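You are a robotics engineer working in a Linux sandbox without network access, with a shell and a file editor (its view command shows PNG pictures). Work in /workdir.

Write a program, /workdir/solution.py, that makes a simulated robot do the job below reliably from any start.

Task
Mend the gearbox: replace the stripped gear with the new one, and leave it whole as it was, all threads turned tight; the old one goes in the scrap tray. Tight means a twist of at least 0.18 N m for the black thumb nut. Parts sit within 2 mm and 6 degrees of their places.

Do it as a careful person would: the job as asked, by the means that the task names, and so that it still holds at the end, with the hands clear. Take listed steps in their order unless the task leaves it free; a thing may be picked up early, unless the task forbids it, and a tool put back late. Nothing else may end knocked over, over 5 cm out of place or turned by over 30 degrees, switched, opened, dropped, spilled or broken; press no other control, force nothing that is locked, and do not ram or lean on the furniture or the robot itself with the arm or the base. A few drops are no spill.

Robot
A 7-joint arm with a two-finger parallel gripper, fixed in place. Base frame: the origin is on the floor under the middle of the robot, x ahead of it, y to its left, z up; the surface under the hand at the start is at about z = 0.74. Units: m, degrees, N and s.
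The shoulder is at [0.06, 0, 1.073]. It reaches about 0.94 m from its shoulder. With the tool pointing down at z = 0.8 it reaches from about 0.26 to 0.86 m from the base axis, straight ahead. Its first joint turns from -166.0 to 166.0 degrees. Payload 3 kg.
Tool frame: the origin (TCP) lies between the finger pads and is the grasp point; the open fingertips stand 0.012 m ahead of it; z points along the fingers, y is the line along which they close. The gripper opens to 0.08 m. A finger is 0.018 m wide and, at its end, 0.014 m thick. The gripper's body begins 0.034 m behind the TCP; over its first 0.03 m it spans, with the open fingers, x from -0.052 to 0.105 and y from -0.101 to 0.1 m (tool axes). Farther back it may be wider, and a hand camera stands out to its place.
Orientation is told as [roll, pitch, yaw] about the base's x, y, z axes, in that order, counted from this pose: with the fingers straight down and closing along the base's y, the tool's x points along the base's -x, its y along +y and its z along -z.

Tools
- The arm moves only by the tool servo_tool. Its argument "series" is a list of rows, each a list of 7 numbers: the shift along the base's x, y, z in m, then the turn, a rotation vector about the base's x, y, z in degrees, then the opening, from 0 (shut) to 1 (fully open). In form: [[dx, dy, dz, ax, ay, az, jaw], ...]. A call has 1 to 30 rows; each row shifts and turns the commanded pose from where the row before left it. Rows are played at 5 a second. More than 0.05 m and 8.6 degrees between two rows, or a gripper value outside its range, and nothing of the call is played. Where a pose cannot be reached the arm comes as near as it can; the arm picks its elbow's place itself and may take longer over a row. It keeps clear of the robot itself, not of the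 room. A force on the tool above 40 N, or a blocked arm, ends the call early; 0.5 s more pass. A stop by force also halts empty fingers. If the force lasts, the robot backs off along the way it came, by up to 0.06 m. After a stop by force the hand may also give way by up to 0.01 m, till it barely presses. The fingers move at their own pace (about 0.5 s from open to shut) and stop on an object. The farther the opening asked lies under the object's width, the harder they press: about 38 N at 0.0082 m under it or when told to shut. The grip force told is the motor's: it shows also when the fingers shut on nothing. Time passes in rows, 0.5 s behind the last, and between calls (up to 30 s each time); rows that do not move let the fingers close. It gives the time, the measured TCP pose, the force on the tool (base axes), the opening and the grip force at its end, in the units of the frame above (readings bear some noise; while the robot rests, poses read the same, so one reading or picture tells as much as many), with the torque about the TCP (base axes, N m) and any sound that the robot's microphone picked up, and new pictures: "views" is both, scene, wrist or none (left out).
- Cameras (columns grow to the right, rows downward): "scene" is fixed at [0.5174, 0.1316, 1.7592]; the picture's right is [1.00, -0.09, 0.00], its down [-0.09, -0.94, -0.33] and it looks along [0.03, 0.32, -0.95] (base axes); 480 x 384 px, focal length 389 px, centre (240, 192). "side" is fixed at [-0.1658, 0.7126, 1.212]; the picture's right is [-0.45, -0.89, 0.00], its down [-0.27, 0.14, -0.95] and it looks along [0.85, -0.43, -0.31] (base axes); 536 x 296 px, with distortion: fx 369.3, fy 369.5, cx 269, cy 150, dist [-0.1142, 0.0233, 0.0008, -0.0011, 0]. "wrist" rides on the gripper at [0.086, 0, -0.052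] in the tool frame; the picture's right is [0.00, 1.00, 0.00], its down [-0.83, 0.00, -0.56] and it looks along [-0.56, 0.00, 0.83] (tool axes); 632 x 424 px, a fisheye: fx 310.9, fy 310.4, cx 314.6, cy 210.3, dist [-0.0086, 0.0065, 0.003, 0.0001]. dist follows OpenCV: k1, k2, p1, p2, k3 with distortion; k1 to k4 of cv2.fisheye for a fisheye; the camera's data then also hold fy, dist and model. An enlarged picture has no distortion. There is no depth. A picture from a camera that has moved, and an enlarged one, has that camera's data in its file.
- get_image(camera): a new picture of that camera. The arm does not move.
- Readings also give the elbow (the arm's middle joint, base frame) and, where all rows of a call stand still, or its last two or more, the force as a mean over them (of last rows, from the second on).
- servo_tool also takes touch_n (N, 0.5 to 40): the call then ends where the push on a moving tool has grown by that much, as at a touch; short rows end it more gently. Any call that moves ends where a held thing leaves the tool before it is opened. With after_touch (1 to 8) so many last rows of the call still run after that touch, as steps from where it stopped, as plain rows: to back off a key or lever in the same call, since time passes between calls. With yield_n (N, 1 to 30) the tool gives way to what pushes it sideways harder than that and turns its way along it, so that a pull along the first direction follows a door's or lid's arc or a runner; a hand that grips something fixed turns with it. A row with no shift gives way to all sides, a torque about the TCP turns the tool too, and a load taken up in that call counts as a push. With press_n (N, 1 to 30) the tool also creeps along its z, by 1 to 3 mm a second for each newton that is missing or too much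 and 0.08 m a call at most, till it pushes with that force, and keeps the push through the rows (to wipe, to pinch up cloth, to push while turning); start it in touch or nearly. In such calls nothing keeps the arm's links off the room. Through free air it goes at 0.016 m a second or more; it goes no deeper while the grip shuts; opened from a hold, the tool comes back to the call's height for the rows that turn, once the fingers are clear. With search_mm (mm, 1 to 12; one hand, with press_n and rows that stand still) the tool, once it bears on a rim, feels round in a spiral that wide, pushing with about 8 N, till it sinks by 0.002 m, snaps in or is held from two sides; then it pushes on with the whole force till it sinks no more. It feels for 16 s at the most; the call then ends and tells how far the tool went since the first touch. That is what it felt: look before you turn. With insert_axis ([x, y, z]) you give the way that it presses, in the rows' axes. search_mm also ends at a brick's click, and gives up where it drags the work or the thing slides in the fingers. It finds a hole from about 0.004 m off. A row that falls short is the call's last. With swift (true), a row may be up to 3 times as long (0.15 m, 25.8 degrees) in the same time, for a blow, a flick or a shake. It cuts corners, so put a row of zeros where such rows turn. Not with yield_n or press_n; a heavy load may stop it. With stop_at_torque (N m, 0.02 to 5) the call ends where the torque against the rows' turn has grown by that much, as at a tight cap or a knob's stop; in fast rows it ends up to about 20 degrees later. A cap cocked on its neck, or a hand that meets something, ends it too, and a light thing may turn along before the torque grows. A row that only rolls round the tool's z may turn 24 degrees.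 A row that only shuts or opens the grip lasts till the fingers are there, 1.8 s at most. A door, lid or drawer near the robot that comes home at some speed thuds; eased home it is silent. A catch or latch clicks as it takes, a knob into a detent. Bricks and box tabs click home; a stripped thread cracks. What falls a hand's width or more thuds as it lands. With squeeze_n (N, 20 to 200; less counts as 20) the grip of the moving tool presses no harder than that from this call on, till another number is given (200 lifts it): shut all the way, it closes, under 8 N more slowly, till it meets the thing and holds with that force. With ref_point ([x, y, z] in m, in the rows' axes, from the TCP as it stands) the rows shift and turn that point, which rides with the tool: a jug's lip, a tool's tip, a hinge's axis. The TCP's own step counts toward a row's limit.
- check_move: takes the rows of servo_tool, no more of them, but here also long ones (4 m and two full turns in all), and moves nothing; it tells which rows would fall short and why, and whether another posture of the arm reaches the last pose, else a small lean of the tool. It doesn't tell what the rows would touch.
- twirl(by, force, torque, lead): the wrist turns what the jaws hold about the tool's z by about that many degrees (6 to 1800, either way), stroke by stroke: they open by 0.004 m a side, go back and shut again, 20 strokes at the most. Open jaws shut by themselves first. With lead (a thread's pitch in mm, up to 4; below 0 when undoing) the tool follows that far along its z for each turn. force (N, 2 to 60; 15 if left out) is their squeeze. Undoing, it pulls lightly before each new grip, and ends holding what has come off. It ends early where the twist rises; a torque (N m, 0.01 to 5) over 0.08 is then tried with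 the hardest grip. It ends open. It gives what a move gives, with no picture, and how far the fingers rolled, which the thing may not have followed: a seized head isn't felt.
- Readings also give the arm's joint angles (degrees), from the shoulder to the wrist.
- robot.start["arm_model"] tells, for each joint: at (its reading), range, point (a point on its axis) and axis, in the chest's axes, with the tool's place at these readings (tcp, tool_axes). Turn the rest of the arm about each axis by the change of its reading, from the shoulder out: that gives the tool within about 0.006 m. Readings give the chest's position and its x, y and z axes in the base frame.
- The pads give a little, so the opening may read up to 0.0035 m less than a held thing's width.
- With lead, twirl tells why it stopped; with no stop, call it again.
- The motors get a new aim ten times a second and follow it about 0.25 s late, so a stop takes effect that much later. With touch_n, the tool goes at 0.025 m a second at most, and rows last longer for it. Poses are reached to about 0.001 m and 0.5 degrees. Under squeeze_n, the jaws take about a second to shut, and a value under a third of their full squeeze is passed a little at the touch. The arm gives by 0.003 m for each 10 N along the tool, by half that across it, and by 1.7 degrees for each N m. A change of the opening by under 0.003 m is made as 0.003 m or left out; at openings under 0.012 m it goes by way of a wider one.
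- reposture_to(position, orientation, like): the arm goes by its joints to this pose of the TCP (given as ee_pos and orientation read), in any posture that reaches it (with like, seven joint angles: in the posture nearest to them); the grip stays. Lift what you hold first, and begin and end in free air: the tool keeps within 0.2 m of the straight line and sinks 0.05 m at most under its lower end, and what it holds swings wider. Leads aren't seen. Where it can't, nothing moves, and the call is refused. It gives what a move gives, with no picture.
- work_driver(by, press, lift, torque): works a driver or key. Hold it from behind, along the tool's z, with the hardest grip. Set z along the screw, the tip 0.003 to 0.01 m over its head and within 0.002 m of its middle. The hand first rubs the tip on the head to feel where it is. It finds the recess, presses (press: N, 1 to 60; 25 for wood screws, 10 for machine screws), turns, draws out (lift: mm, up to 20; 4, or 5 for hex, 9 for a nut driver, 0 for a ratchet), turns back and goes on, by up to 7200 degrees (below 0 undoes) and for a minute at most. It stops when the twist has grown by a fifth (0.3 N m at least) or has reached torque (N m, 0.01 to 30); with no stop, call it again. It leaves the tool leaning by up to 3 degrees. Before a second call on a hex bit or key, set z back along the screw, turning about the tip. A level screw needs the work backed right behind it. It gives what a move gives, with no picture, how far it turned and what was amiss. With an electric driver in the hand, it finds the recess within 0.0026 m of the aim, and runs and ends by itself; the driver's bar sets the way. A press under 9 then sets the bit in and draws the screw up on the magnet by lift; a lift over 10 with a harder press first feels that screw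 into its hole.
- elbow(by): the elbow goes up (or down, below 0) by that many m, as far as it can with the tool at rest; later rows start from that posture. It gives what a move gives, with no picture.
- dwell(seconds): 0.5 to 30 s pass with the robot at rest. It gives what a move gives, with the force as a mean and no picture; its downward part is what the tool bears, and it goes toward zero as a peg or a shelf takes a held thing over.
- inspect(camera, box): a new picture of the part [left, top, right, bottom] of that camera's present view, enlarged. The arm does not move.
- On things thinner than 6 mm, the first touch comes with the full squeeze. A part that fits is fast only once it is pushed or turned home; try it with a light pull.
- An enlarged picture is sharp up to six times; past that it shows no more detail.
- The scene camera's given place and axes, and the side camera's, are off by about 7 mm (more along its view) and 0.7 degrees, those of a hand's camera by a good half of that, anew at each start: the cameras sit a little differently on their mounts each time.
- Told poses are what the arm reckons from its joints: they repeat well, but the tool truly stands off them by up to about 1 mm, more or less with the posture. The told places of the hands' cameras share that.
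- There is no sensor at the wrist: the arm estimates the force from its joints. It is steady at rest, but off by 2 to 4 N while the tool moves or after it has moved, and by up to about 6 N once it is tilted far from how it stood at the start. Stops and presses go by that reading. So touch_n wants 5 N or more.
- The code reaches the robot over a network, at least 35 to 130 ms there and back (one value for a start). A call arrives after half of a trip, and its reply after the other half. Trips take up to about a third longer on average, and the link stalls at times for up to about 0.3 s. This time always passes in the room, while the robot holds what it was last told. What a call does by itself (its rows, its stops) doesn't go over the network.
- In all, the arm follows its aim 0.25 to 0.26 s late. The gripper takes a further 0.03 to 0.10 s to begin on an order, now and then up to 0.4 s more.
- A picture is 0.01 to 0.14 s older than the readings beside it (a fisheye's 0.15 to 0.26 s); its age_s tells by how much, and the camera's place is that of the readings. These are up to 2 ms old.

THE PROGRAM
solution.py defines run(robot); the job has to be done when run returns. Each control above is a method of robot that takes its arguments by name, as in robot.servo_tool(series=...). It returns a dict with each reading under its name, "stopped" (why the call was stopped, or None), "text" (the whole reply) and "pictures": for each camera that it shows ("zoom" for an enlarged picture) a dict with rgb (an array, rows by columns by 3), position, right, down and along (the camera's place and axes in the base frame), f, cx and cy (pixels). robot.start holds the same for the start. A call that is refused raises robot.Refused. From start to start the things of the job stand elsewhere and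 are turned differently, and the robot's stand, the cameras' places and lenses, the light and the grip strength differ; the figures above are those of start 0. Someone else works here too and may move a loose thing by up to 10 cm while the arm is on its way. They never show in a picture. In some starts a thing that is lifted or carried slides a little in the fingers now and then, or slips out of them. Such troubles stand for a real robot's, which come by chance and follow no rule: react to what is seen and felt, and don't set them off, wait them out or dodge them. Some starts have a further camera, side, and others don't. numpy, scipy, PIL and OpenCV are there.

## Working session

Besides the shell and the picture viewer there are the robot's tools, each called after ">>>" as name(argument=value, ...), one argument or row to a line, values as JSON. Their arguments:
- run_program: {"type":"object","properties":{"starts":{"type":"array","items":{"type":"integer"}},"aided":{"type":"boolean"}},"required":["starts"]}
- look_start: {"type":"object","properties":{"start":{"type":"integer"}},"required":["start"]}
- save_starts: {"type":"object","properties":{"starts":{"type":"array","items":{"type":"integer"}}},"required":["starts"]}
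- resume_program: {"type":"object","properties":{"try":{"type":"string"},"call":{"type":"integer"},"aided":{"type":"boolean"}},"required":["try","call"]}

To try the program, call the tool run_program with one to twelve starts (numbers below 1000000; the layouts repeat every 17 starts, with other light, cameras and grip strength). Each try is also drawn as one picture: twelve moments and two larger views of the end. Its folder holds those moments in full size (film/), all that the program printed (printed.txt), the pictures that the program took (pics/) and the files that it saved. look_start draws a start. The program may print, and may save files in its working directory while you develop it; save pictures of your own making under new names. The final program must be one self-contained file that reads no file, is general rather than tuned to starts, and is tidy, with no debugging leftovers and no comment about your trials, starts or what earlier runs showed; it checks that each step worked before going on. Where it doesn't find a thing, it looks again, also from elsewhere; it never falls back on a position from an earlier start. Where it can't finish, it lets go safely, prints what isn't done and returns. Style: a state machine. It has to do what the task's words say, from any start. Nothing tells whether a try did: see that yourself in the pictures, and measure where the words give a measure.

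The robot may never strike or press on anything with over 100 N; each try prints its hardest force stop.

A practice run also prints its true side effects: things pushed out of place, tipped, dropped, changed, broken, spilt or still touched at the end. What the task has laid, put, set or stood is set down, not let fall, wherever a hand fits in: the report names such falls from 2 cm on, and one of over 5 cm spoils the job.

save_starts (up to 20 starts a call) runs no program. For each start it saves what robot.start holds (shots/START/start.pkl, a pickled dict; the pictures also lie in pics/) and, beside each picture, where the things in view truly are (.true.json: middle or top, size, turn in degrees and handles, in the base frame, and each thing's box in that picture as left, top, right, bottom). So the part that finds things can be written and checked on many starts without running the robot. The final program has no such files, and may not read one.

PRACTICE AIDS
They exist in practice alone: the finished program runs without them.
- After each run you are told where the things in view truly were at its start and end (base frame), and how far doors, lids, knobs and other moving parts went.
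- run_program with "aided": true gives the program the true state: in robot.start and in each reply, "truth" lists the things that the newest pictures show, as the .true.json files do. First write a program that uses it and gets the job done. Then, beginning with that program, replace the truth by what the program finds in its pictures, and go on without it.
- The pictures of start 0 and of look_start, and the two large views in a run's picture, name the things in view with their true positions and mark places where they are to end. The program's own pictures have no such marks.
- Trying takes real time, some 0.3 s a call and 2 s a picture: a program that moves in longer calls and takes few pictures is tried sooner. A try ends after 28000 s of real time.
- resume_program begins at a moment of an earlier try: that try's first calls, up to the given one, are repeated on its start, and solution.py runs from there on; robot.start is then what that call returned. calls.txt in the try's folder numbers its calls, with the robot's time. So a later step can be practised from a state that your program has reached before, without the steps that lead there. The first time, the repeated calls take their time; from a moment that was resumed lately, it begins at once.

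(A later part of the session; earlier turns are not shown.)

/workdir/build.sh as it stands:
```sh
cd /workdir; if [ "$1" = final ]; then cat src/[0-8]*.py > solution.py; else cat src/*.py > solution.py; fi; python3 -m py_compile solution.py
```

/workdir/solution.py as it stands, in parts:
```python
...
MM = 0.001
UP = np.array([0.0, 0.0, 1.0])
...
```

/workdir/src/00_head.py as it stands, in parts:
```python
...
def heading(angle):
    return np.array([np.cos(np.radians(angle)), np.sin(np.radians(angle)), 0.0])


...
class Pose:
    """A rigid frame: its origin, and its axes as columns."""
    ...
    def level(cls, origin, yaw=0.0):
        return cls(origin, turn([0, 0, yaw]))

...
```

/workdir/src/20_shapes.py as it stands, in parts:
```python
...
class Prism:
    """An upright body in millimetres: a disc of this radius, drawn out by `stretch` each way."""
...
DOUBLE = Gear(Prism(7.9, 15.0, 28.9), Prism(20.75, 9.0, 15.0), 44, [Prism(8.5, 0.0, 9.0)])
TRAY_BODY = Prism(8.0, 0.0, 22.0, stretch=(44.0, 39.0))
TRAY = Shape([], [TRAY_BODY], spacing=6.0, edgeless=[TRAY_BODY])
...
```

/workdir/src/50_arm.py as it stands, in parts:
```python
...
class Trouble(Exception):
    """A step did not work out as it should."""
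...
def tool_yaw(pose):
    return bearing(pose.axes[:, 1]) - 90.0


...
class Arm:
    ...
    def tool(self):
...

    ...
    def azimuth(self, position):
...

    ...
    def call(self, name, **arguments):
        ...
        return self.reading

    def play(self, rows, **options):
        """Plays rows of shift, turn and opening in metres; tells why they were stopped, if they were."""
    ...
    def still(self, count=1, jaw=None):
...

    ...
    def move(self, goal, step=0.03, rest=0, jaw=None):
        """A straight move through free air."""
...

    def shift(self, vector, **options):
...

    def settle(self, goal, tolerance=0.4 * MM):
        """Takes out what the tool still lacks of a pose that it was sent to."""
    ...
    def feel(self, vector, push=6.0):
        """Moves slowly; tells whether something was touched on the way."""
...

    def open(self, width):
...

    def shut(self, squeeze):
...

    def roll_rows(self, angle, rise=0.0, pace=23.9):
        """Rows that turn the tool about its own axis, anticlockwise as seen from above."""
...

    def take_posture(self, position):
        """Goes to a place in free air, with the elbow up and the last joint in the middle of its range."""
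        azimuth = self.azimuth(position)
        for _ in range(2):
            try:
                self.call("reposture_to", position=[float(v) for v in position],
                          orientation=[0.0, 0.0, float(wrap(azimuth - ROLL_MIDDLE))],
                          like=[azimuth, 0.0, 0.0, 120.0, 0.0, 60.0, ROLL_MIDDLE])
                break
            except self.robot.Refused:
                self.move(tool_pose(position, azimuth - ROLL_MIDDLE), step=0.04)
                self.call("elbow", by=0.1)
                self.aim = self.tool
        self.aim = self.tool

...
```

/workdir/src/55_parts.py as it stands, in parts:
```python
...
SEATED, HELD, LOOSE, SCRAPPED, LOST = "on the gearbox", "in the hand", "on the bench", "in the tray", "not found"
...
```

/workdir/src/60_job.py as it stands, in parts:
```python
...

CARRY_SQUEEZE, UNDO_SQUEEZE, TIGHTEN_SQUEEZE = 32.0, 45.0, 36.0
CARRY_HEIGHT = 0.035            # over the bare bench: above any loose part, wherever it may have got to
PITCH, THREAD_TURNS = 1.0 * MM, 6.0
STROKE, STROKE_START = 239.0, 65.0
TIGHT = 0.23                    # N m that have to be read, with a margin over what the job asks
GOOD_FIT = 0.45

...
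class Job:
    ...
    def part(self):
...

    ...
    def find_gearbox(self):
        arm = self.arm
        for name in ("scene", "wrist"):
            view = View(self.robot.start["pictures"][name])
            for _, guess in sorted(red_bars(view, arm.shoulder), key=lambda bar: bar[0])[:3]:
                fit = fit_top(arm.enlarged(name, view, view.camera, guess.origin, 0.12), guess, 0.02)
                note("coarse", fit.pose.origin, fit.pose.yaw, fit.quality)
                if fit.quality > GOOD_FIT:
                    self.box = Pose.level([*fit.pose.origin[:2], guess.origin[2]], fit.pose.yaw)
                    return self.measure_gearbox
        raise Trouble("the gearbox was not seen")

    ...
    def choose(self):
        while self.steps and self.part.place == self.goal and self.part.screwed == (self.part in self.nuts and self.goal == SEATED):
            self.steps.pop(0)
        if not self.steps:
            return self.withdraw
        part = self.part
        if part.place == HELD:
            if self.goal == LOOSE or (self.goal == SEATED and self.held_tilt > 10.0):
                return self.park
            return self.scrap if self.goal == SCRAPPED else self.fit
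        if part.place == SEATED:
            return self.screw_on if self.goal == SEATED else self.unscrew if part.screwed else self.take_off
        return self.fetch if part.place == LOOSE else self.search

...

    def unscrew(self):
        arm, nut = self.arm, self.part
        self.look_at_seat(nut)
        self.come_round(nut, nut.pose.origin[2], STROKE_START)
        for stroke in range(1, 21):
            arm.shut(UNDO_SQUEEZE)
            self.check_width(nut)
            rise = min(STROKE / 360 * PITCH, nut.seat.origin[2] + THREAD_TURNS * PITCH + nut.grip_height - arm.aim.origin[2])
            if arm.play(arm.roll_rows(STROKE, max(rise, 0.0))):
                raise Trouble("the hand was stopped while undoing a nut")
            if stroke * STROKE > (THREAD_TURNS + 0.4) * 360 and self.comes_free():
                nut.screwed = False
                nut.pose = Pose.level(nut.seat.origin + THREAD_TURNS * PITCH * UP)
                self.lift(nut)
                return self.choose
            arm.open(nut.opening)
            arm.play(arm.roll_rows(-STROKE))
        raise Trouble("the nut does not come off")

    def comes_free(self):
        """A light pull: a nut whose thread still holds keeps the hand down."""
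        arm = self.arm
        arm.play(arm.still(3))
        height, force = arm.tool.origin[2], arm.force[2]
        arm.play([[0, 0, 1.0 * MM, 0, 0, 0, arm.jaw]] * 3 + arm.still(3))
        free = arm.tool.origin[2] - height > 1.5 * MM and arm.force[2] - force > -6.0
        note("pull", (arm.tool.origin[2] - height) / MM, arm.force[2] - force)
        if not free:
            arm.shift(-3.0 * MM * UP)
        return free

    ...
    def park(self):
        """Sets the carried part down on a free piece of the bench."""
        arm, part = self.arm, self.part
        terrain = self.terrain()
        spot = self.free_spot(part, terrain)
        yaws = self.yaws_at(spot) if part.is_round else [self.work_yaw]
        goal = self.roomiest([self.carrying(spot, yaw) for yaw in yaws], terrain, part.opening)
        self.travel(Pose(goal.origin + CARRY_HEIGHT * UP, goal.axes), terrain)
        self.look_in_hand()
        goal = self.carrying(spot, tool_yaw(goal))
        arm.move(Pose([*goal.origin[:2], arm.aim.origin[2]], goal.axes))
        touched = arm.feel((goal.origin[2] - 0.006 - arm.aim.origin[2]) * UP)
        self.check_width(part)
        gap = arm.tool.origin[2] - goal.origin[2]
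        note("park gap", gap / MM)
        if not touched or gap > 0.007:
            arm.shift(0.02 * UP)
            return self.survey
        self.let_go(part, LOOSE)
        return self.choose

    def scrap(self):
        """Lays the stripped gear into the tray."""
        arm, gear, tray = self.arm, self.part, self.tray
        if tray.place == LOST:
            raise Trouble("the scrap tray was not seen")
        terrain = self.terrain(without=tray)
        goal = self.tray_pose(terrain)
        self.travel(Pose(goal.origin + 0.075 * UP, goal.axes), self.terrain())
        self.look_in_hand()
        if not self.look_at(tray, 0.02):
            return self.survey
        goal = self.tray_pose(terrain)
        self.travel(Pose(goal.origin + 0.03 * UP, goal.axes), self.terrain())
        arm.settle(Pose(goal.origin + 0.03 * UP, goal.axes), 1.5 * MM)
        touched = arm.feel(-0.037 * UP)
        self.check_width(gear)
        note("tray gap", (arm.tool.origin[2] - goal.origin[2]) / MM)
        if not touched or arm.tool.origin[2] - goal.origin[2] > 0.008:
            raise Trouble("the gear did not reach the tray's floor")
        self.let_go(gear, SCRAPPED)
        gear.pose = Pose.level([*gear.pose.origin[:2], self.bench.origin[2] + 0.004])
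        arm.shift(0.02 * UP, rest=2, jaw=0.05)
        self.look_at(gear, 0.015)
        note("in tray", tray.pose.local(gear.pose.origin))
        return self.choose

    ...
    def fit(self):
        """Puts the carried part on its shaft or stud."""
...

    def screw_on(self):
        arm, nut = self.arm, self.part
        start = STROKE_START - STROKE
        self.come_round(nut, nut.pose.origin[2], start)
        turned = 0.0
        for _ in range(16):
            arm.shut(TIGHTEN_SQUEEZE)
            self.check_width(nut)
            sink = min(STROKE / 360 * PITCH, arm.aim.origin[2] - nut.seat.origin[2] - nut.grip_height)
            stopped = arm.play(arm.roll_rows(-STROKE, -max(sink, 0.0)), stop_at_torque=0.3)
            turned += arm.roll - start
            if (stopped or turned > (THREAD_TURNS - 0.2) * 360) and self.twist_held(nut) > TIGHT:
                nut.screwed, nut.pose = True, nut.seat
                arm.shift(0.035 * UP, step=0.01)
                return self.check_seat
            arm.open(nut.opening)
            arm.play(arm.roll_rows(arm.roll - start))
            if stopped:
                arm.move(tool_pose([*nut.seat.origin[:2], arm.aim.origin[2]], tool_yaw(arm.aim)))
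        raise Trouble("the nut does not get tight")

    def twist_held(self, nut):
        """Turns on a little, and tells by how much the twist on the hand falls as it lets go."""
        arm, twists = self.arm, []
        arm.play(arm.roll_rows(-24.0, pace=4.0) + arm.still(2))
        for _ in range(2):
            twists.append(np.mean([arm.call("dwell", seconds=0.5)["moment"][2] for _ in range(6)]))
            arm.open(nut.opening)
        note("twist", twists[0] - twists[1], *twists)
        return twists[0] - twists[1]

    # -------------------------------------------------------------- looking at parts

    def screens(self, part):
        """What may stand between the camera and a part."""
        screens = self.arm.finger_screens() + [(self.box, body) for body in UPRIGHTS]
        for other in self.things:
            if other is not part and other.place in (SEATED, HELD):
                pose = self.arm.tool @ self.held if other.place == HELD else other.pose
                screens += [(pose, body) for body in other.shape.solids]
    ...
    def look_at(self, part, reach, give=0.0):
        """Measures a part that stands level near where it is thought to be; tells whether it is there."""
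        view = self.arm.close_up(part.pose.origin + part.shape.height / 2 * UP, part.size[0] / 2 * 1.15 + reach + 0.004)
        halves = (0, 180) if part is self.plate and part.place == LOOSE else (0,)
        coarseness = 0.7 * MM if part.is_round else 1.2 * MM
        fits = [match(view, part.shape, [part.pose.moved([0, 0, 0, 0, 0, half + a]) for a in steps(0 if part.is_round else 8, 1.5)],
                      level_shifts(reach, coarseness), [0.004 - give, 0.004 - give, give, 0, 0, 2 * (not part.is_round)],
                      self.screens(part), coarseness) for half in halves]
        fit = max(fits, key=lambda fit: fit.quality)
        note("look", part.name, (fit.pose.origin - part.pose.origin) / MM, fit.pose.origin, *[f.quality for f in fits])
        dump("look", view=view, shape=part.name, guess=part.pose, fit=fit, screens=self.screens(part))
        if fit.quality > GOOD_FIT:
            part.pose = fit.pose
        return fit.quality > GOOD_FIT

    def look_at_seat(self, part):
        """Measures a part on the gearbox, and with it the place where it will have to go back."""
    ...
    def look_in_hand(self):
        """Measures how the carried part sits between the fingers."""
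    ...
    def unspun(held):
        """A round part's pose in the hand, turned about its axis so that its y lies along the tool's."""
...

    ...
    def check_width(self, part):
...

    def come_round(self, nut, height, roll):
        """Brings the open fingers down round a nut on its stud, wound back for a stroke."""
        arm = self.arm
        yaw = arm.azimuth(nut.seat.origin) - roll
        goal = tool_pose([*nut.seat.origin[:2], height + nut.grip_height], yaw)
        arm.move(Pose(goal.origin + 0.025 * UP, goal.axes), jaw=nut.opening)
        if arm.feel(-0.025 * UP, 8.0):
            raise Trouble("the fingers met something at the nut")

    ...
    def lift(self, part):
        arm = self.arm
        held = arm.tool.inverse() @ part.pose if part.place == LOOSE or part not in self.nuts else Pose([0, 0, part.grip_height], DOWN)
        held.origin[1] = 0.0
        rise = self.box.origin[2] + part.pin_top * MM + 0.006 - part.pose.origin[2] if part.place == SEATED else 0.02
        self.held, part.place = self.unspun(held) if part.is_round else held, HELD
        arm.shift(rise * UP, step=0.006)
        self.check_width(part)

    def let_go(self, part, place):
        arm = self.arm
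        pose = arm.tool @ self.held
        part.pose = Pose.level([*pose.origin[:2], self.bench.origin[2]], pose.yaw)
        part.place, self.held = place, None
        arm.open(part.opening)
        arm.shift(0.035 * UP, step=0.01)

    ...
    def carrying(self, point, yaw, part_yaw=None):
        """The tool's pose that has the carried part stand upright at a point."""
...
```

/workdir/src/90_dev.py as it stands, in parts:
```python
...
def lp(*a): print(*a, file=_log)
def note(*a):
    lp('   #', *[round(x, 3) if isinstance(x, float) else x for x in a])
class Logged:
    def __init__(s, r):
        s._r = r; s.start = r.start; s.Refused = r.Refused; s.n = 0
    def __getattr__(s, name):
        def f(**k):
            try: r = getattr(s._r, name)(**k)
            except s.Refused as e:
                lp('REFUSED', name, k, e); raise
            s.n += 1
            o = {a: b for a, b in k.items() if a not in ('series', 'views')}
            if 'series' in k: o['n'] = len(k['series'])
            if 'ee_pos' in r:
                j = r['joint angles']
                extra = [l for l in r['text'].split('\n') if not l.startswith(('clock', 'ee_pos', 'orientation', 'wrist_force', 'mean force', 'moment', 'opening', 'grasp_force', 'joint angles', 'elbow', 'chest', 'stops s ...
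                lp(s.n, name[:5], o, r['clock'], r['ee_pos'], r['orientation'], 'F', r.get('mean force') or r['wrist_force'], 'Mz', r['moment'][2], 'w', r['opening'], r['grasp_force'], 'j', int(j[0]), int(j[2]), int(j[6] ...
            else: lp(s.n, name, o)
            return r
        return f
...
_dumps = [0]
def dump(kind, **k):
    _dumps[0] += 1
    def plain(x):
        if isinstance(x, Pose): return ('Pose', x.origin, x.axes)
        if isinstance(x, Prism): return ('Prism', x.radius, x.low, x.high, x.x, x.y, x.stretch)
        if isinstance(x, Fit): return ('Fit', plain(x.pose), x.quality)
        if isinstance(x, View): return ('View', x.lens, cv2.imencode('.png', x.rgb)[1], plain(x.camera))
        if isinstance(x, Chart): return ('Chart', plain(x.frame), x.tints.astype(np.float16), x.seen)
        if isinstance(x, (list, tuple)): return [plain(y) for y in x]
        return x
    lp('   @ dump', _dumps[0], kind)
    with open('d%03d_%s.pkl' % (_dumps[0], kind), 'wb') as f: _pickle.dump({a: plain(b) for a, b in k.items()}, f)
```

```bash
cd /workdir; python3 - <<'E'
p='src/20_shapes.py'; s=open(p).read()
s=s.replace("TRAY_BODY = Prism(8.0, 0.0, 22.0, stretch=(44.0, 39.0))","TRAY_BODY = Prism(6.0, 0.0, 22.0, stretch=(45.5, 40.5))")
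open(p,'w').write(s)

p='src/50_arm.py'; s=open(p).read()
s=s.replace('''    def take_posture(self, position):''','''    def regrip(self, width, angle):
        """Opens, turns back and shuts again."""
        turning = [row[:6] + [width] for row in self.roll_rows(angle)]
        if self.play(self.still(1, width) + turning + self.still(1, width) + self.still(1, 0.0)):
            raise Trouble("the hand was stopped: " + self.reading["stopped"])

    def lift_elbow(self):
        """The elbow wanders sideways as the wrist turns; this brings it back on top."""
        side = heading(self.azimuth(self.tool.origin) + 90.0)
        if abs((self.reading["elbow"] - self.shoulder) @ side) > 0.04:
            self.call("elbow", by=0.15)

    def take_posture(self, position):''')
open(p,'w').write(s)

p='src/60_job.py'; s=open(p).read()
s=s.replace("CARRY_SQUEEZE, UNDO_SQUEEZE, TIGHTEN_SQUEEZE = 32.0, 45.0, 36.0","CARRY_SQUEEZE, UNDO_SQUEEZE, TIGHTEN_SQUEEZE = 32.0, 45.0, 38.0")
s=s.replace("TIGHT = 0.23                    # N m that have to be read, with a margin over what the job asks\n","TIGHT = 0.3                     # N m at which a stroke stops: well over what the job asks, as readings are rough\n")
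old=s[s.index("    def unscrew(self):"):s.index("    def comes_free")]
new='''    def unscrew(self):
        arm, nut = self.arm, self.part
        self.look_at_seat(nut)
        self.come_round(nut, nut.pose.origin[2], STROKE_START)
        arm.shut(UNDO_SQUEEZE)
        for stroke in range(1, 21):
            self.check_width(nut)
            rise = min(STROKE / 360 * PITCH, nut.seat.origin[2] + THREAD_TURNS * PITCH + nut.grip_height - arm.aim.origin[2])
            if arm.play(arm.roll_rows(STROKE, max(rise, 0.0))):
                raise Trouble("the hand was stopped while undoing a nut")
            if stroke * STROKE > (THREAD_TURNS + 0.4) * 360 and self.comes_free():
                nut.screwed = False
                nut.pose = Pose.level(nut.seat.origin + THREAD_TURNS * PITCH * UP)
                self.lift(nut)
                return self.choose
            arm.regrip(nut.opening, -STROKE)
        raise Trouble("the nut does not come off")

'''
s=s.replace(old,new)
s=s.replace('''        self.look_in_hand()
        goal = self.carrying(spot, tool_yaw(goal))
        arm.move(Pose([*goal.origin[:2], arm.aim.origin[2]], goal.axes))
        touched = arm.feel((goal.origin[2] - 0.006 - arm.aim.origin[2]) * UP)
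''','''        arm.shift(-(CARRY_HEIGHT - 0.014) * UP, step=0.007)
        touched = arm.feel(-0.024 * UP)
''').replace("if not touched or gap > 0.007:\n            arm.shift(0.02 * UP)\n            return self.survey","if not touched or gap > 0.011:\n            raise Trouble(\"the place on the bench is not free\")")
s=s.replace('''        self.look_in_hand()
        if not self.look_at(tray, 0.02):
            return self.survey
''','''        if not self.look_at(tray, 0.02):
            self.setbacks += 1
            note("SETBACK tray not there")
            return self.survey if self.setbacks < 12 else self.give_up
        self.look_in_hand()
''')
old=s[s.index("    def screw_on(self):"):s.index("    # -------------------------------------------------------------- looking at parts")]
new='''    def screw_on(self):
        """Turns the nut down until three strokes running are stopped at once by its twist."""
        arm, nut = self.arm, self.part
        start = STROKE_START - STROKE
        self.come_round(nut, nut.pose.origin[2], start)
        arm.shut(TIGHTEN_SQUEEZE)
        stops = 0
        for _ in range(20):
            self.check_width(nut)
            sink = min(STROKE / 360 * PITCH, arm.aim.origin[2] - nut.seat.origin[2] - nut.grip_height)
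            twist = min(TIGHT, 0.008 * arm.reading["grasp_force"])
            stopped = arm.play(arm.roll_rows(-STROKE, -max(sink, 0.0)), stop_at_torque=twist)
            stops = stops + 1 if stopped and arm.roll - start < 100.0 else 0
            if stops == 3:
                nut.screwed, nut.pose = True, nut.seat
                arm.open(nut.opening)
                arm.shift(0.035 * UP, step=0.01)
                return self.check_seat
            arm.regrip(nut.opening, arm.roll - start)
        raise Trouble("the nut does not get tight")

'''
s=s.replace(old,new)
s=s.replace("coarseness = 0.7 * MM if part.is_round else 1.2 * MM","coarseness = (0.7 if part.is_round else 1.2 if part is self.plate else 2.5) * MM")
s=s.replace('''        if fit.quality > GOOD_FIT:
            part.pose = fit.pose
        return fit.quality > GOOD_FIT
''','''        found = fit.quality > (0.72 if part is self.tray else GOOD_FIT)
        if found:
            part.pose = fit.pose
        return found
''')
s=s.replace('''        arm.move(Pose(goal.origin + 0.025 * UP, goal.axes), jaw=nut.opening)
''','''        arm.move(Pose(goal.origin + 0.025 * UP, goal.axes), jaw=nut.opening, rest=1)
        arm.settle(Pose(goal.origin + 0.025 * UP, goal.axes), 0.8 * MM)
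''')
s=s.replace('''        part = self.part
        if part.place == HELD:
            if self.goal == LOOSE''','''        part = self.part
        if part.place != HELD:
            self.arm.lift_elbow()
        if part.place == HELD:
            if self.goal == LOOSE''')
s=s.replace('''        self.held, part.place = self.unspun(held) if part.is_round else held, HELD
''','''        self.held, part.place = self.unspun(held) if part.is_round else held, HELD
        note("PICK", part.name)
''').replace('''        part.place, self.held = place, None
''','''        part.place, self.held = place, None
        note("DROP", part.name)
''')
s=s.replace('''dump("look", view=view, shape=part.name, guess=part.pose, fit=fit, screens=self.screens(part))''','''dump("look", view=view, shape=part.name, guess=part.pose, fit=fit, screens=self.screens(part), tool=self.arm.tool, box=self.box)''')
open(p,'w').write(s)

p='src/90_dev.py'; s=open(p).read()
s=s.replace('''            s.n += 1
''','''            s.n += 1
            if r.get('truth'): _truth[:] = [r['truth']]
''')
s=s.replace("class Logged:","_truth = [None]\nclass Logged:")
s=s.replace('''    lp('   @ dump', _dumps[0], kind)
''','''    k['truth'] = _truth[0]
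    lp('   @ dump', _dumps[0], kind)
''')
s=s.replace("e%.2f' % r['elbow'][2]","e%.2f' % r['elbow'][2]")
open(p,'w').write(s)
E
sh build.sh; python3 -c "import solution"; grep -n truth explib.py | head
```

```text
43:    def truth(s,r,names=('gear','nut','spacer','pinion')):
44:        for t in r.get('truth',[]):
```

>>> run_program(
  starts=[170,171,173,174,175,176,177,179,180,181,182,183],
  aided=true,
)

```text
start 170: the program ran to its end; ended at 701 s after 356 calls; force stops 1, the hardest at 40 N; side effects: none; picture: runs/016_start170/film.png
truly, at the start (base frame, m): new gear middle [0.765, 0.503, 0.75], turned -29.0 degrees; double gear middle [0.635, 0.483, 0.774], turned -45.0 degrees; input pinion middle [0.611, 0.507, 0.774], turned -45.0 degrees; gearbox top plate middle [0.638, 0.479, 0.794], turned -45.0 degrees; black thumb nut middle [0.59, 0.527, 0.805], turned -45.0 degrees; black thumb nut middle [0.686, 0.431, 0.805], turned -45.0 degrees; stripped gear middle [0.659, 0.458, 0.77], turned -45.0 degrees; scrap tray top [0.818, 0.398, 0.744], turned -45.0 degrees
truly, at the end (base frame, m): new gear middle [0.659, 0.458, 0.77], turned -116.0 degrees; double gear middle [0.635, 0.483, 0.774], turned -45.0 degrees; input pinion middle [0.611, 0.507, 0.774], turned -45.0 degrees; gearbox top plate middle [0.639, 0.479, 0.794], turned -45.0 degrees; black thumb nut middle [0.59, 0.527, 0.805], turned 93.0 degrees; black thumb nut middle [0.686, 0.431, 0.805], turned -13.0 degrees; stripped gear middle [0.822, 0.399, 0.754], turned 28.0 degrees; scrap tray top [0.818, 0.398, 0.744], turned -45.0 degrees; long side board middle [0.345, 0.624, 0.761], turned -45.0 degrees; long side board middle [0.376, 0.655,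 0.761], turned -45.0 degrees; mudguard middle [0.412, 0.698, 0.756], turned -45.0 degrees; scrap tray middle [0.818, 0.398, 0.751], turned -45.0 degrees
The gearbox is mended.

start 171: the program ran to its end; ended at 626 s after 322 calls; force stops 1, the hardest at 40 N; side effects: none; picture: runs/016_start171/film.png
truly, at the start (base frame, m): new gear middle [0.556, 0.389, 0.75], turned -100.0 degrees; double gear middle [0.67, 0.447, 0.774], turned -45.0 degrees; input pinion middle [0.646, 0.471, 0.774], turned -45.0 degrees; gearbox top plate middle [0.674, 0.444, 0.794], turned -45.0 degrees; black thumb nut middle [0.625, 0.492, 0.805], turned -45.0 degrees; black thumb nut middle [0.722, 0.396, 0.805], turned -45.0 degrees; stripped gear middle [0.695, 0.422, 0.77], turned -45.0 degrees; scrap tray top [0.854, 0.362, 0.744], turned -45.0 degrees; long side board middle [0.38, 0.589, 0.761], turned -45.0 degrees; long side board middle [0.411, 0.62, 0.761], turned -45.0 degrees
truly, at the end (base frame, m): new gear middle [0.694, 0.422, 0.77], turned -138.0 degrees; double gear middle [0.67, 0.447, 0.774], turned -45.0 degrees; input pinion middle [0.646, 0.471, 0.774], turned -45.0 degrees; gearbox top plate middle [0.674, 0.444, 0.794], turned -45.0 degrees; black thumb nut middle [0.625, 0.492, 0.805], turned 99.0 degrees; black thumb nut middle [0.722, 0.396, 0.805], turned 125.0 degrees; stripped gear middle [0.846, 0.358, 0.754], turned 25.0 degrees; scrap tray top [0.854, 0.363, 0.744], turned -45.0 degrees; long side board middle [0.38, 0.589, 0.761], turned -45.0 degrees; long side board middle [0.411, 0.62, 0.761], turned -45.0 degrees; mudguard middle [0.447, 0.663, 0.756], turned -45.0 degrees; scrap tray middle [0.854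, 0.363, 0.751], turned -45.0 degrees
The gearbox is mended.

start 173: the program ran to its end; ended at 645 s after 327 calls; force stops 0; side effects: none; picture: runs/016_start173/film.png
truly, at the start (base frame, m): new gear middle [0.247, 0.642, 0.75], turned -57.0 degrees; double gear middle [0.008, 0.69, 0.774], turned 0.0 degrees; input pinion middle [-0.026, 0.69, 0.774], turned 0.0 degrees; gearbox top plate middle [0.013, 0.69, 0.794], turned 0.0 degrees; black thumb nut middle [-0.055, 0.69, 0.805], turned 0.0 degrees; black thumb nut middle [0.081, 0.69, 0.805], turned 0.0 degrees; stripped gear middle [0.043, 0.69, 0.77], turned 0.0 degrees; scrap tray top [0.198, 0.76, 0.744], turned 0.0 degrees
truly, at the end (base frame, m): new gear middle [0.043, 0.69, 0.77], turned -56.0 degrees; double gear middle [0.008, 0.69, 0.774], turned 0.0 degrees; input pinion middle [-0.026, 0.69, 0.774], turned 0.0 degrees; gearbox top plate middle [0.012, 0.69, 0.794], turned 0.0 degrees; black thumb nut middle [-0.055, 0.69, 0.805], turned 115.0 degrees; black thumb nut middle [0.081, 0.69, 0.805], turned 172.0 degrees; stripped gear middle [0.198, 0.761, 0.754], turned -25.0 degrees; scrap tray top [0.198, 0.76, 0.744], turned 0.0 degrees; scrap tray middle [0.198, 0.76, 0.751], turned 0.0 degrees; long side board middle [-0.297, 0.585, 0.761], turned 0.0 degrees; long side board middle [-0.297, 0.629, 0.761], turned 0.0 degrees
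The gearbox is mended.

start 174: the program ran to its end; ended at 23 s after 20 calls; force stops 0; side effects: none; picture: runs/016_start174/film.png
truly, at the start (base frame, m): new gear middle [0.228, 0.612, 0.75], turned 149.0 degrees; double gear middle [0.158, 0.74, 0.774], turned 0.0 degrees; input pinion middle [0.124, 0.74, 0.774], turned 0.0 degrees; gearbox top plate middle [0.163, 0.74, 0.794], turned 0.0 degrees; black thumb nut middle [0.095, 0.74, 0.805], turned 0.0 degrees; black thumb nut middle [0.231, 0.74, 0.805], turned 0.0 degrees; stripped gear middle [0.192, 0.74, 0.77], turned 0.0 degrees; scrap tray top [0.347, 0.81, 0.744], turned 0.0 degrees; long side board middle [-0.148, 0.635, 0.761], turned 0.0 degrees; long side board middle [-0.148, 0.679, 0.761], turned 0.0 degrees
truly, at the end (base frame, m): new gear middle [0.228, 0.612, 0.75], turned 149.0 degrees; double gear middle [0.158, 0.74, 0.774], turned 0.0 degrees; input pinion middle [0.124, 0.74, 0.774], turned 0.0 degrees; gearbox top plate middle [0.163, 0.74, 0.794], turned 0.0 degrees; black thumb nut middle [0.095, 0.74, 0.805], turned 0.0 degrees; black thumb nut middle [0.231, 0.74, 0.805], turned 0.0 degrees; stripped gear middle [0.192, 0.74, 0.77], turned 0.0 degrees; scrap tray top [0.347, 0.81, 0.744], turned 0.0 degrees; long side board middle [-0.148, 0.635, 0.761], turned 0.0 degrees; long side board middle [-0.148, 0.679, 0.761], turned 0.0 degrees; mudguard middle [-0.153, 0.735, 0.756], turned 0.0 degrees; mudguard middle [-0.153, 0.793, 0.756], turned 0.0 degrees; short end board middle [-0.162, 0.847, 0.756], turned 90.0 degrees
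Setback in measure_gearbox: the gearbox was not seen from enough sides
Not done: the left thumb nut is on the gearbox; it was to be put on the bench.
Not done: the right thumb nut is on the gearbox; it was to be put on the bench.
Not done: the top plate is on the gearbox; it was to be put on the bench.
Not done: the double gear is on the gearbox; it was to be put on the bench.
Not done: the spacer is on the gearbox; it was to be put on the bench.
Not done: the stripped gear is on the gearbox; it was to be put in the tray.
Not done: the new gear is not found; it was to be put on the gearbox.
Not done: the spacer is on the gearbox; it was to be put on the gearbox.
Not done: the double gear is on the gearbox; it was to be put on the gearbox.
Not done: the top plate is on the gearbox; it was to be put on the gearbox.
Not done: the right thumb nut is on the gearbox; it was to be put on the gearbox.
Not done: the left thumb nut is on the gearbox; it was to be put on the gearbox.

start 175: the program ran to its end; ended at 650 s after 330 calls; force stops 0; side effects: none; picture: runs/016_start175/film.png
truly, at the start (base frame, m): new gear middle [0.475, 0.542, 0.75], turned -13.0 degrees; double gear middle [0.599, 0.447, 0.774], turned -45.0 degrees; input pinion middle [0.575, 0.471, 0.774], turned -45.0 degrees; gearbox top plate middle [0.603, 0.444, 0.794], turned -45.0 degrees; black thumb nut middle [0.555, 0.492, 0.805], turned -45.0 degrees; black thumb nut middle [0.651, 0.396, 0.805], turned -45.0 degrees; stripped gear middle [0.624, 0.422, 0.77], turned -45.0 degrees; scrap tray top [0.769, 0.27, 0.744], turned -9.0 degrees
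truly, at the end (base frame, m): new gear middle [0.624, 0.423, 0.77], turned 10.0 degrees; double gear middle [0.599, 0.447, 0.774], turned -44.0 degrees; input pinion middle [0.575, 0.471, 0.774], turned -45.0 degrees; gearbox top plate middle [0.603, 0.444, 0.794], turned -45.0 degrees; black thumb nut middle [0.555, 0.492, 0.805], turned 85.0 degrees; black thumb nut middle [0.651, 0.396, 0.805], turned 120.0 degrees; stripped gear middle [0.77, 0.271, 0.754], turned -39.0 degrees; scrap tray top [0.769, 0.27, 0.744], turned -9.0 degrees; long side board middle [0.309, 0.589, 0.761], turned -45.0 degrees; long side board middle [0.34, 0.62, 0.761], turned -45.0 degrees; scrap tray middle [0.769, 0.27, 0.751], turned -9.0 degrees; mudguard middle [0.377, 0.663, 0.756], turned -45.0 degrees
The gearbox is mended.

start 176: the program ran to its end; ended at 624 s after 321 calls; force stops 0; side effects: none; picture: runs/016_start176/film.png
truly, at the start (base frame, m): new gear middle [0.215, 0.542, 0.75], turned -11.0 degrees; double gear middle [0.358, 0.64, 0.774], turned 0.0 degrees; input pinion middle [0.324, 0.64, 0.774], turned 0.0 degrees; gearbox top plate middle [0.363, 0.64, 0.794], turned 0.0 degrees; black thumb nut middle [0.295, 0.64, 0.805], turned 0.0 degrees; black thumb nut middle [0.431, 0.64, 0.805], turned 0.0 degrees; stripped gear middle [0.393, 0.64, 0.77], turned 0.0 degrees; scrap tray top [0.435, 0.511, 0.744], turned 83.0 degrees; long side board middle [0.053, 0.535, 0.761], turned 0.0 degrees; long side board middle [0.053, 0.579, 0.761], turned 0.0 degrees; mudguard middle [0.048, 0.635, 0.756], turned 0.0 degrees; mudguard middle [0.048, 0.693, 0.756], turned 0.0 degrees; short end board middle [0.038, 0.747, 0.756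], turned 90.0 degrees; short end board middle [0.038, 0.792, 0.756], turned 90.0 degrees; canopy hoop middle [0.135, 0.795, 0.763], turned 0.0 degrees; canopy hoop middle [0.179, 0.795, 0.763], turned 0.0 degrees
truly, at the end (base frame, m): new gear middle [0.393, 0.64, 0.77], turned -10.0 degrees; double gear middle [0.357, 0.64, 0.774], turned 0.0 degrees; input pinion middle [0.324, 0.64, 0.774], turned 0.0 degrees; gearbox top plate middle [0.363, 0.64, 0.794], turned 0.0 degrees; black thumb nut middle [0.295, 0.64, 0.805], turned 165.0 degrees; black thumb nut middle [0.431, 0.64, 0.805], turned -160.0 degrees; stripped gear middle [0.436, 0.511, 0.754], turned -21.0 degrees; scrap tray top [0.435, 0.511, 0.744], turned 83.0 degrees; scrap tray middle [0.435, 0.511, 0.751], turned 83.0 degrees; long side board middle [0.053, 0.535, 0.761], turned 0.0 degrees; long side board middle [0.053, 0.579, 0.761], turned 0.0 degrees; mudguard middle [0.048, 0.635, 0.756], turned 0.0 degrees; mudguard middle [0.048, 0.693, 0.756], turned 0.0 degrees; canopy hoop middle [0.179, 0.795, 0.763], turned 0.0 degrees
The gearbox is mended.

start 177: the program ran to its end; ended at 25 s after 20 calls; force stops 0; side effects: none; picture: runs/016_start177/film.png
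truly, at the start (base frame, m): new gear middle [0.194, 0.573, 0.75], turned -95.0 degrees; double gear middle [0.058, 0.69, 0.774], turned 0.0 degrees; input pinion middle [0.024, 0.69, 0.774], turned 0.0 degrees; gearbox top plate middle [0.063, 0.69, 0.794], turned 0.0 degrees; black thumb nut middle [-0.005, 0.69, 0.805], turned 0.0 degrees; black thumb nut middle [0.131, 0.69, 0.805], turned 0.0 degrees; stripped gear middle [0.092, 0.69, 0.77], turned 0.0 degrees; scrap tray top [0.247, 0.76, 0.744], turned 0.0 degrees; long side board middle [-0.248, 0.585, 0.761], turned 0.0 degrees; long side board middle [-0.248, 0.629, 0.761], turned 0.0 degrees
truly, at the end (base frame, m): new gear middle [0.194, 0.573, 0.75], turned -95.0 degrees; double gear middle [0.058, 0.69, 0.774], turned 0.0 degrees; input pinion middle [0.024, 0.69, 0.774], turned 0.0 degrees; gearbox top plate middle [0.063, 0.69, 0.794], turned 0.0 degrees; black thumb nut middle [-0.005, 0.69, 0.805], turned 0.0 degrees; black thumb nut middle [0.131, 0.69, 0.805], turned 0.0 degrees; stripped gear middle [0.092, 0.69, 0.77], turned 0.0 degrees; scrap tray top [0.247, 0.76, 0.744], turned 0.0 degrees; long side board middle [-0.248, 0.585, 0.761], turned 0.0 degrees; long side board middle [-0.248, 0.629, 0.761], turned 0.0 degrees; mudguard middle [-0.253, 0.685, 0.756], turned 0.0 degrees; mudguard middle [-0.253, 0.743, 0.756], turned 0.0 degrees; canopy hoop middle [-0.121, 0.845, 0.763], turned 0.0 degrees; canopy hoop middle [-0.165, 0.845, 0.763], turned 0.0 degrees; short end board middle [-0.262, 0.797, 0.756], turned 90.0 degrees; short end board middle [-0.262, 0.842, 0.756], turned 90.0 degrees
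Setback in measure_gearbox: the gearbox was not seen from enough sides
Not done: the left thumb nut is on the gearbox; it was to be put on the bench.
Not done: the right thumb nut is on the gearbox; it was to be put on the bench.
Not done: the top plate is on the gearbox; it was to be put on the bench.
Not done: the double gear is on the gearbox; it was to be put on the bench.
Not done: the spacer is on the gearbox; it was to be put on the bench.
Not done: the stripped gear is on the gearbox; it was to be put in the tray.
Not done: the new gear is not found; it was to be put on the gearbox.
Not done: the spacer is on the gearbox; it was to be put on the gearbox.
Not done: the double gear is on the gearbox; it was to be put on the gearbox.
Not done: the top plate is on the gearbox; it was to be put on the gearbox.
Not done: the right thumb nut is on the gearbox; it was to be put on the gearbox.
Not done: the left thumb nut is on the gearbox; it was to be put on the gearbox.

start 179: the program ran to its end; ended at 623 s after 318 calls; force stops 1, the hardest at 40 N; side effects: none; picture: runs/016_start179/film.png
truly, at the start (base frame, m): new gear middle [0.821, 0.047, 0.75], turned 105.0 degrees; double gear middle [0.74, -0.057, 0.774], turned -90.0 degrees; input pinion middle [0.74, -0.023, 0.774], turned -90.0 degrees; gearbox top plate middle [0.74, -0.062, 0.794], turned -90.0 degrees; black thumb nut middle [0.74, 0.006, 0.805], turned -90.0 degrees; black thumb nut middle [0.74, -0.13, 0.805], turned -90.0 degrees; stripped gear middle [0.74, -0.092, 0.77], turned -90.0 degrees; scrap tray top [0.607, -0.223, 0.744], turned 67.0 degrees; scrap tray middle [0.607, -0.223, 0.751], turned 67.0 degrees
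truly, at the end (base frame, m): new gear middle [0.74, -0.092, 0.77], turned -155.0 degrees; double gear middle [0.74, -0.057, 0.774], turned -89.0 degrees; input pinion middle [0.74, -0.023, 0.774], turned -90.0 degrees; gearbox top plate middle [0.741, -0.062, 0.794], turned -90.0 degrees; black thumb nut middle [0.74, 0.006, 0.805], turned 47.0 degrees; black thumb nut middle [0.74, -0.13, 0.805], turned 63.0 degrees; stripped gear middle [0.608, -0.223, 0.754], turned -97.0 degrees; scrap tray top [0.607, -0.223, 0.744], turned 67.0 degrees; scrap tray middle [0.607, -0.223, 0.751], turned 67.0 degrees; long side board middle [0.635, 0.248, 0.761], turned -90.0 degrees; long side board middle [0.679, 0.248, 0.761], turned -90.0 degrees; mudguard middle [0.735, 0.253, 0.756], turned -90.0 degrees
The gearbox is mended.

start 180: the program ran to its end; ended at 665 s after 341 calls; force stops 0; side effects: none; picture: runs/016_start180/film.png
truly, at the start (base frame, m): new gear middle [0.15, 0.579, 0.75], turned 99.0 degrees; double gear middle [0.058, 0.74, 0.774], turned 0.0 degrees; input pinion middle [0.024, 0.74, 0.774], turned 0.0 degrees; gearbox top plate middle [0.063, 0.74, 0.794], turned 0.0 degrees; black thumb nut middle [-0.005, 0.74, 0.805], turned 0.0 degrees; black thumb nut middle [0.131, 0.74, 0.805], turned 0.0 degrees; stripped gear middle [0.093, 0.74, 0.77], turned 0.0 degrees; scrap tray top [0.233, 0.754, 0.744], turned -9.0 degrees; long side board middle [-0.247, 0.635, 0.761], turned 0.0 degrees
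truly, at the end (base frame, m): new gear middle [0.093, 0.74, 0.77], turned 95.0 degrees; double gear middle [0.058, 0.74, 0.774], turned -1.0 degrees; input pinion middle [0.024, 0.74, 0.774], turned 0.0 degrees; gearbox top plate middle [0.063, 0.74, 0.794], turned 0.0 degrees; black thumb nut middle [-0.005, 0.74, 0.805], turned 127.0 degrees; black thumb nut middle [0.131, 0.74, 0.805], turned 152.0 degrees; stripped gear middle [0.232, 0.755, 0.754], turned 2.0 degrees; scrap tray top [0.233, 0.754, 0.744], turned -9.0 degrees; scrap tray middle [0.233, 0.754, 0.751], turned -9.0 degrees; long side board middle [-0.247, 0.635, 0.761], turned 0.0 degrees; long side board middle [-0.247, 0.679, 0.761], turned 0.0 degrees
Setback in fit: the arm was stopped: stopped in row 3: the held thing left the tool; the commanded pose is now the measured one
The gearbox is mended.

start 181: the program ran to its end; ended at 377 s after 187 calls; force stops 0; side effects: none; picture: runs/016_start181/film.png
truly, at the start (base frame, m): new gear middle [0.142, 0.844, 0.75], turned -159.0 degrees; double gear middle [0.058, 0.74, 0.774], turned 0.0 degrees; input pinion middle [0.024, 0.74, 0.774], turned 0.0 degrees; gearbox top plate middle [0.063, 0.74, 0.794], turned 0.0 degrees; black thumb nut middle [-0.005, 0.74, 0.805], turned 0.0 degrees; black thumb nut middle [0.131, 0.74, 0.805], turned 0.0 degrees; stripped gear middle [0.092, 0.74, 0.77], turned 0.0 degrees; scrap tray top [0.247, 0.81, 0.744], turned 0.0 degrees
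truly, at the end (base frame, m): new gear middle [0.169, 0.883, 0.753], turned 132.0 degrees; shaft collar middle [0.184, 0.56, 0.744], turned 33.0 degrees; double gear middle [0.253, 0.681, 0.754], turned -1.0 degrees; input pinion middle [0.024, 0.74, 0.774], turned 0.0 degrees; gearbox top plate middle [0.063, 0.59, 0.744], turned 0.0 degrees; black thumb nut middle [-0.067, 0.62, 0.747], turned 139.0 degrees; black thumb nut middle [0.193, 0.62, 0.747], turned 164.0 degrees; stripped gear middle [0.252, 0.808, 0.754], turned -104.0 degrees; scrap tray top [0.251, 0.808, 0.744], turned -2.0 degrees
Setback in scrap: the gear did not reach the tray's floor
Setback in park: the arm was stopped: stopped in row 6: the held thing left the tool; the commanded pose is now the measured one
Setback in fetch: the place is out of reach
Setback in fetch: the place is out of reach
Setback in fetch: the place is out of reach
Setback in fetch: the place is out of reach
Setback in fetch: the place is out of reach
Setback in fetch: the place is out of reach
Setback in fetch: the place is out of reach
Setback in fetch: the place is out of reach
Setback in fetch: the place is out of reach
Setback in fetch: the place is out of reach
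Setback in fetch: the place is out of reach
Not done: the new gear is on the bench; it was to be put on the gearbox.
Not done: the spacer is on the bench; it was to be put on the gearbox.
Not done: the double gear is on the bench; it was to be put on the gearbox.
Not done: the top plate is on the bench; it was to be put on the gearbox.
Not done: the right thumb nut is on the bench; it was to be put on the gearbox.
Not done: the left thumb nut is on the bench; it was to be put on the gearbox.

start 182: the program ran to its end; ended at 655 s after 330 calls; force stops 0; side effects: none; picture: runs/016_start182/film.png
truly, at the start (base frame, m): new gear middle [0.267, 0.771, 0.75], turned -60.0 degrees; double gear middle [0.058, 0.69, 0.774], turned 0.0 degrees; input pinion middle [0.024, 0.69, 0.774], turned 0.0 degrees; gearbox top plate middle [0.063, 0.69, 0.794], turned 0.0 degrees; black thumb nut middle [-0.005, 0.69, 0.805], turned 0.0 degrees; black thumb nut middle [0.131, 0.69, 0.805], turned 0.0 degrees; stripped gear middle [0.092, 0.69, 0.77], turned 0.0 degrees; scrap tray top [0.249, 0.545, 0.744], turned -33.0 degrees; scrap tray middle [0.249, 0.545, 0.751], turned -33.0 degrees
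truly, at the end (base frame, m): new gear middle [0.092, 0.69, 0.77], turned -90.0 degrees; double gear middle [0.058, 0.69, 0.774], turned 0.0 degrees; input pinion middle [0.024, 0.69, 0.774], turned 0.0 degrees; gearbox top plate middle [0.063, 0.69, 0.794], turned 0.0 degrees; black thumb nut middle [-0.005, 0.69, 0.805], turned 128.0 degrees; black thumb nut middle [0.131, 0.69, 0.805], turned 156.0 degrees; stripped gear middle [0.251, 0.546, 0.754], turned -4.0 degrees; scrap tray top [0.249, 0.545, 0.744], turned -33.0 degrees; scrap tray middle [0.249, 0.545, 0.751], turned -33.0 degrees; long side board middle [-0.248, 0.585, 0.761], turned 0.0 degrees; long side board middle [-0.248, 0.629, 0.761], turned 0.0 degrees
The gearbox is mended.

start 183: the program ran to its end; ended at 623 s after 317 calls; force stops 0; side effects: none; picture: runs/016_start183/film.png
truly, at the start (base frame, m): new gear middle [0.804, -0.117, 0.75], turned -91.0 degrees; double gear middle [0.69, -0.207, 0.774], turned -90.0 degrees; input pinion middle [0.69, -0.173, 0.774], turned -90.0 degrees; gearbox top plate middle [0.69, -0.212, 0.794], turned -90.0 degrees; black thumb nut middle [0.69, -0.144, 0.805], turned -90.0 degrees; black thumb nut middle [0.69, -0.28, 0.805], turned -90.0 degrees; stripped gear middle [0.69, -0.242, 0.77], turned -90.0 degrees; scrap tray top [0.76, -0.397, 0.744], turned -90.0 degrees
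truly, at the end (base frame, m): new gear middle [0.69, -0.242, 0.77], turned -160.0 degrees; double gear middle [0.69, -0.207, 0.774], turned -90.0 degrees; input pinion middle [0.69, -0.173, 0.774], turned -90.0 degrees; gearbox top plate middle [0.69, -0.212, 0.794], turned -90.0 degrees; black thumb nut middle [0.69, -0.144, 0.805], turned 54.0 degrees; black thumb nut middle [0.69, -0.28, 0.805], turned 69.0 degrees; stripped gear middle [0.763, -0.398, 0.754], turned 150.0 degrees; scrap tray top [0.76, -0.397, 0.744], turned -90.0 degrees; long side board middle [0.585, 0.098, 0.761], turned -90.0 degrees; long side board middle [0.629, 0.098, 0.761], turned -90.0 degrees; mudguard middle [0.685, 0.103, 0.756], turned -90.0 degrees; mudguard middle [0.743, 0.103, 0.756], turned -90.0 degrees
Setback in scrap: the gear did not reach the tray's floor
The gearbox is mended.
```

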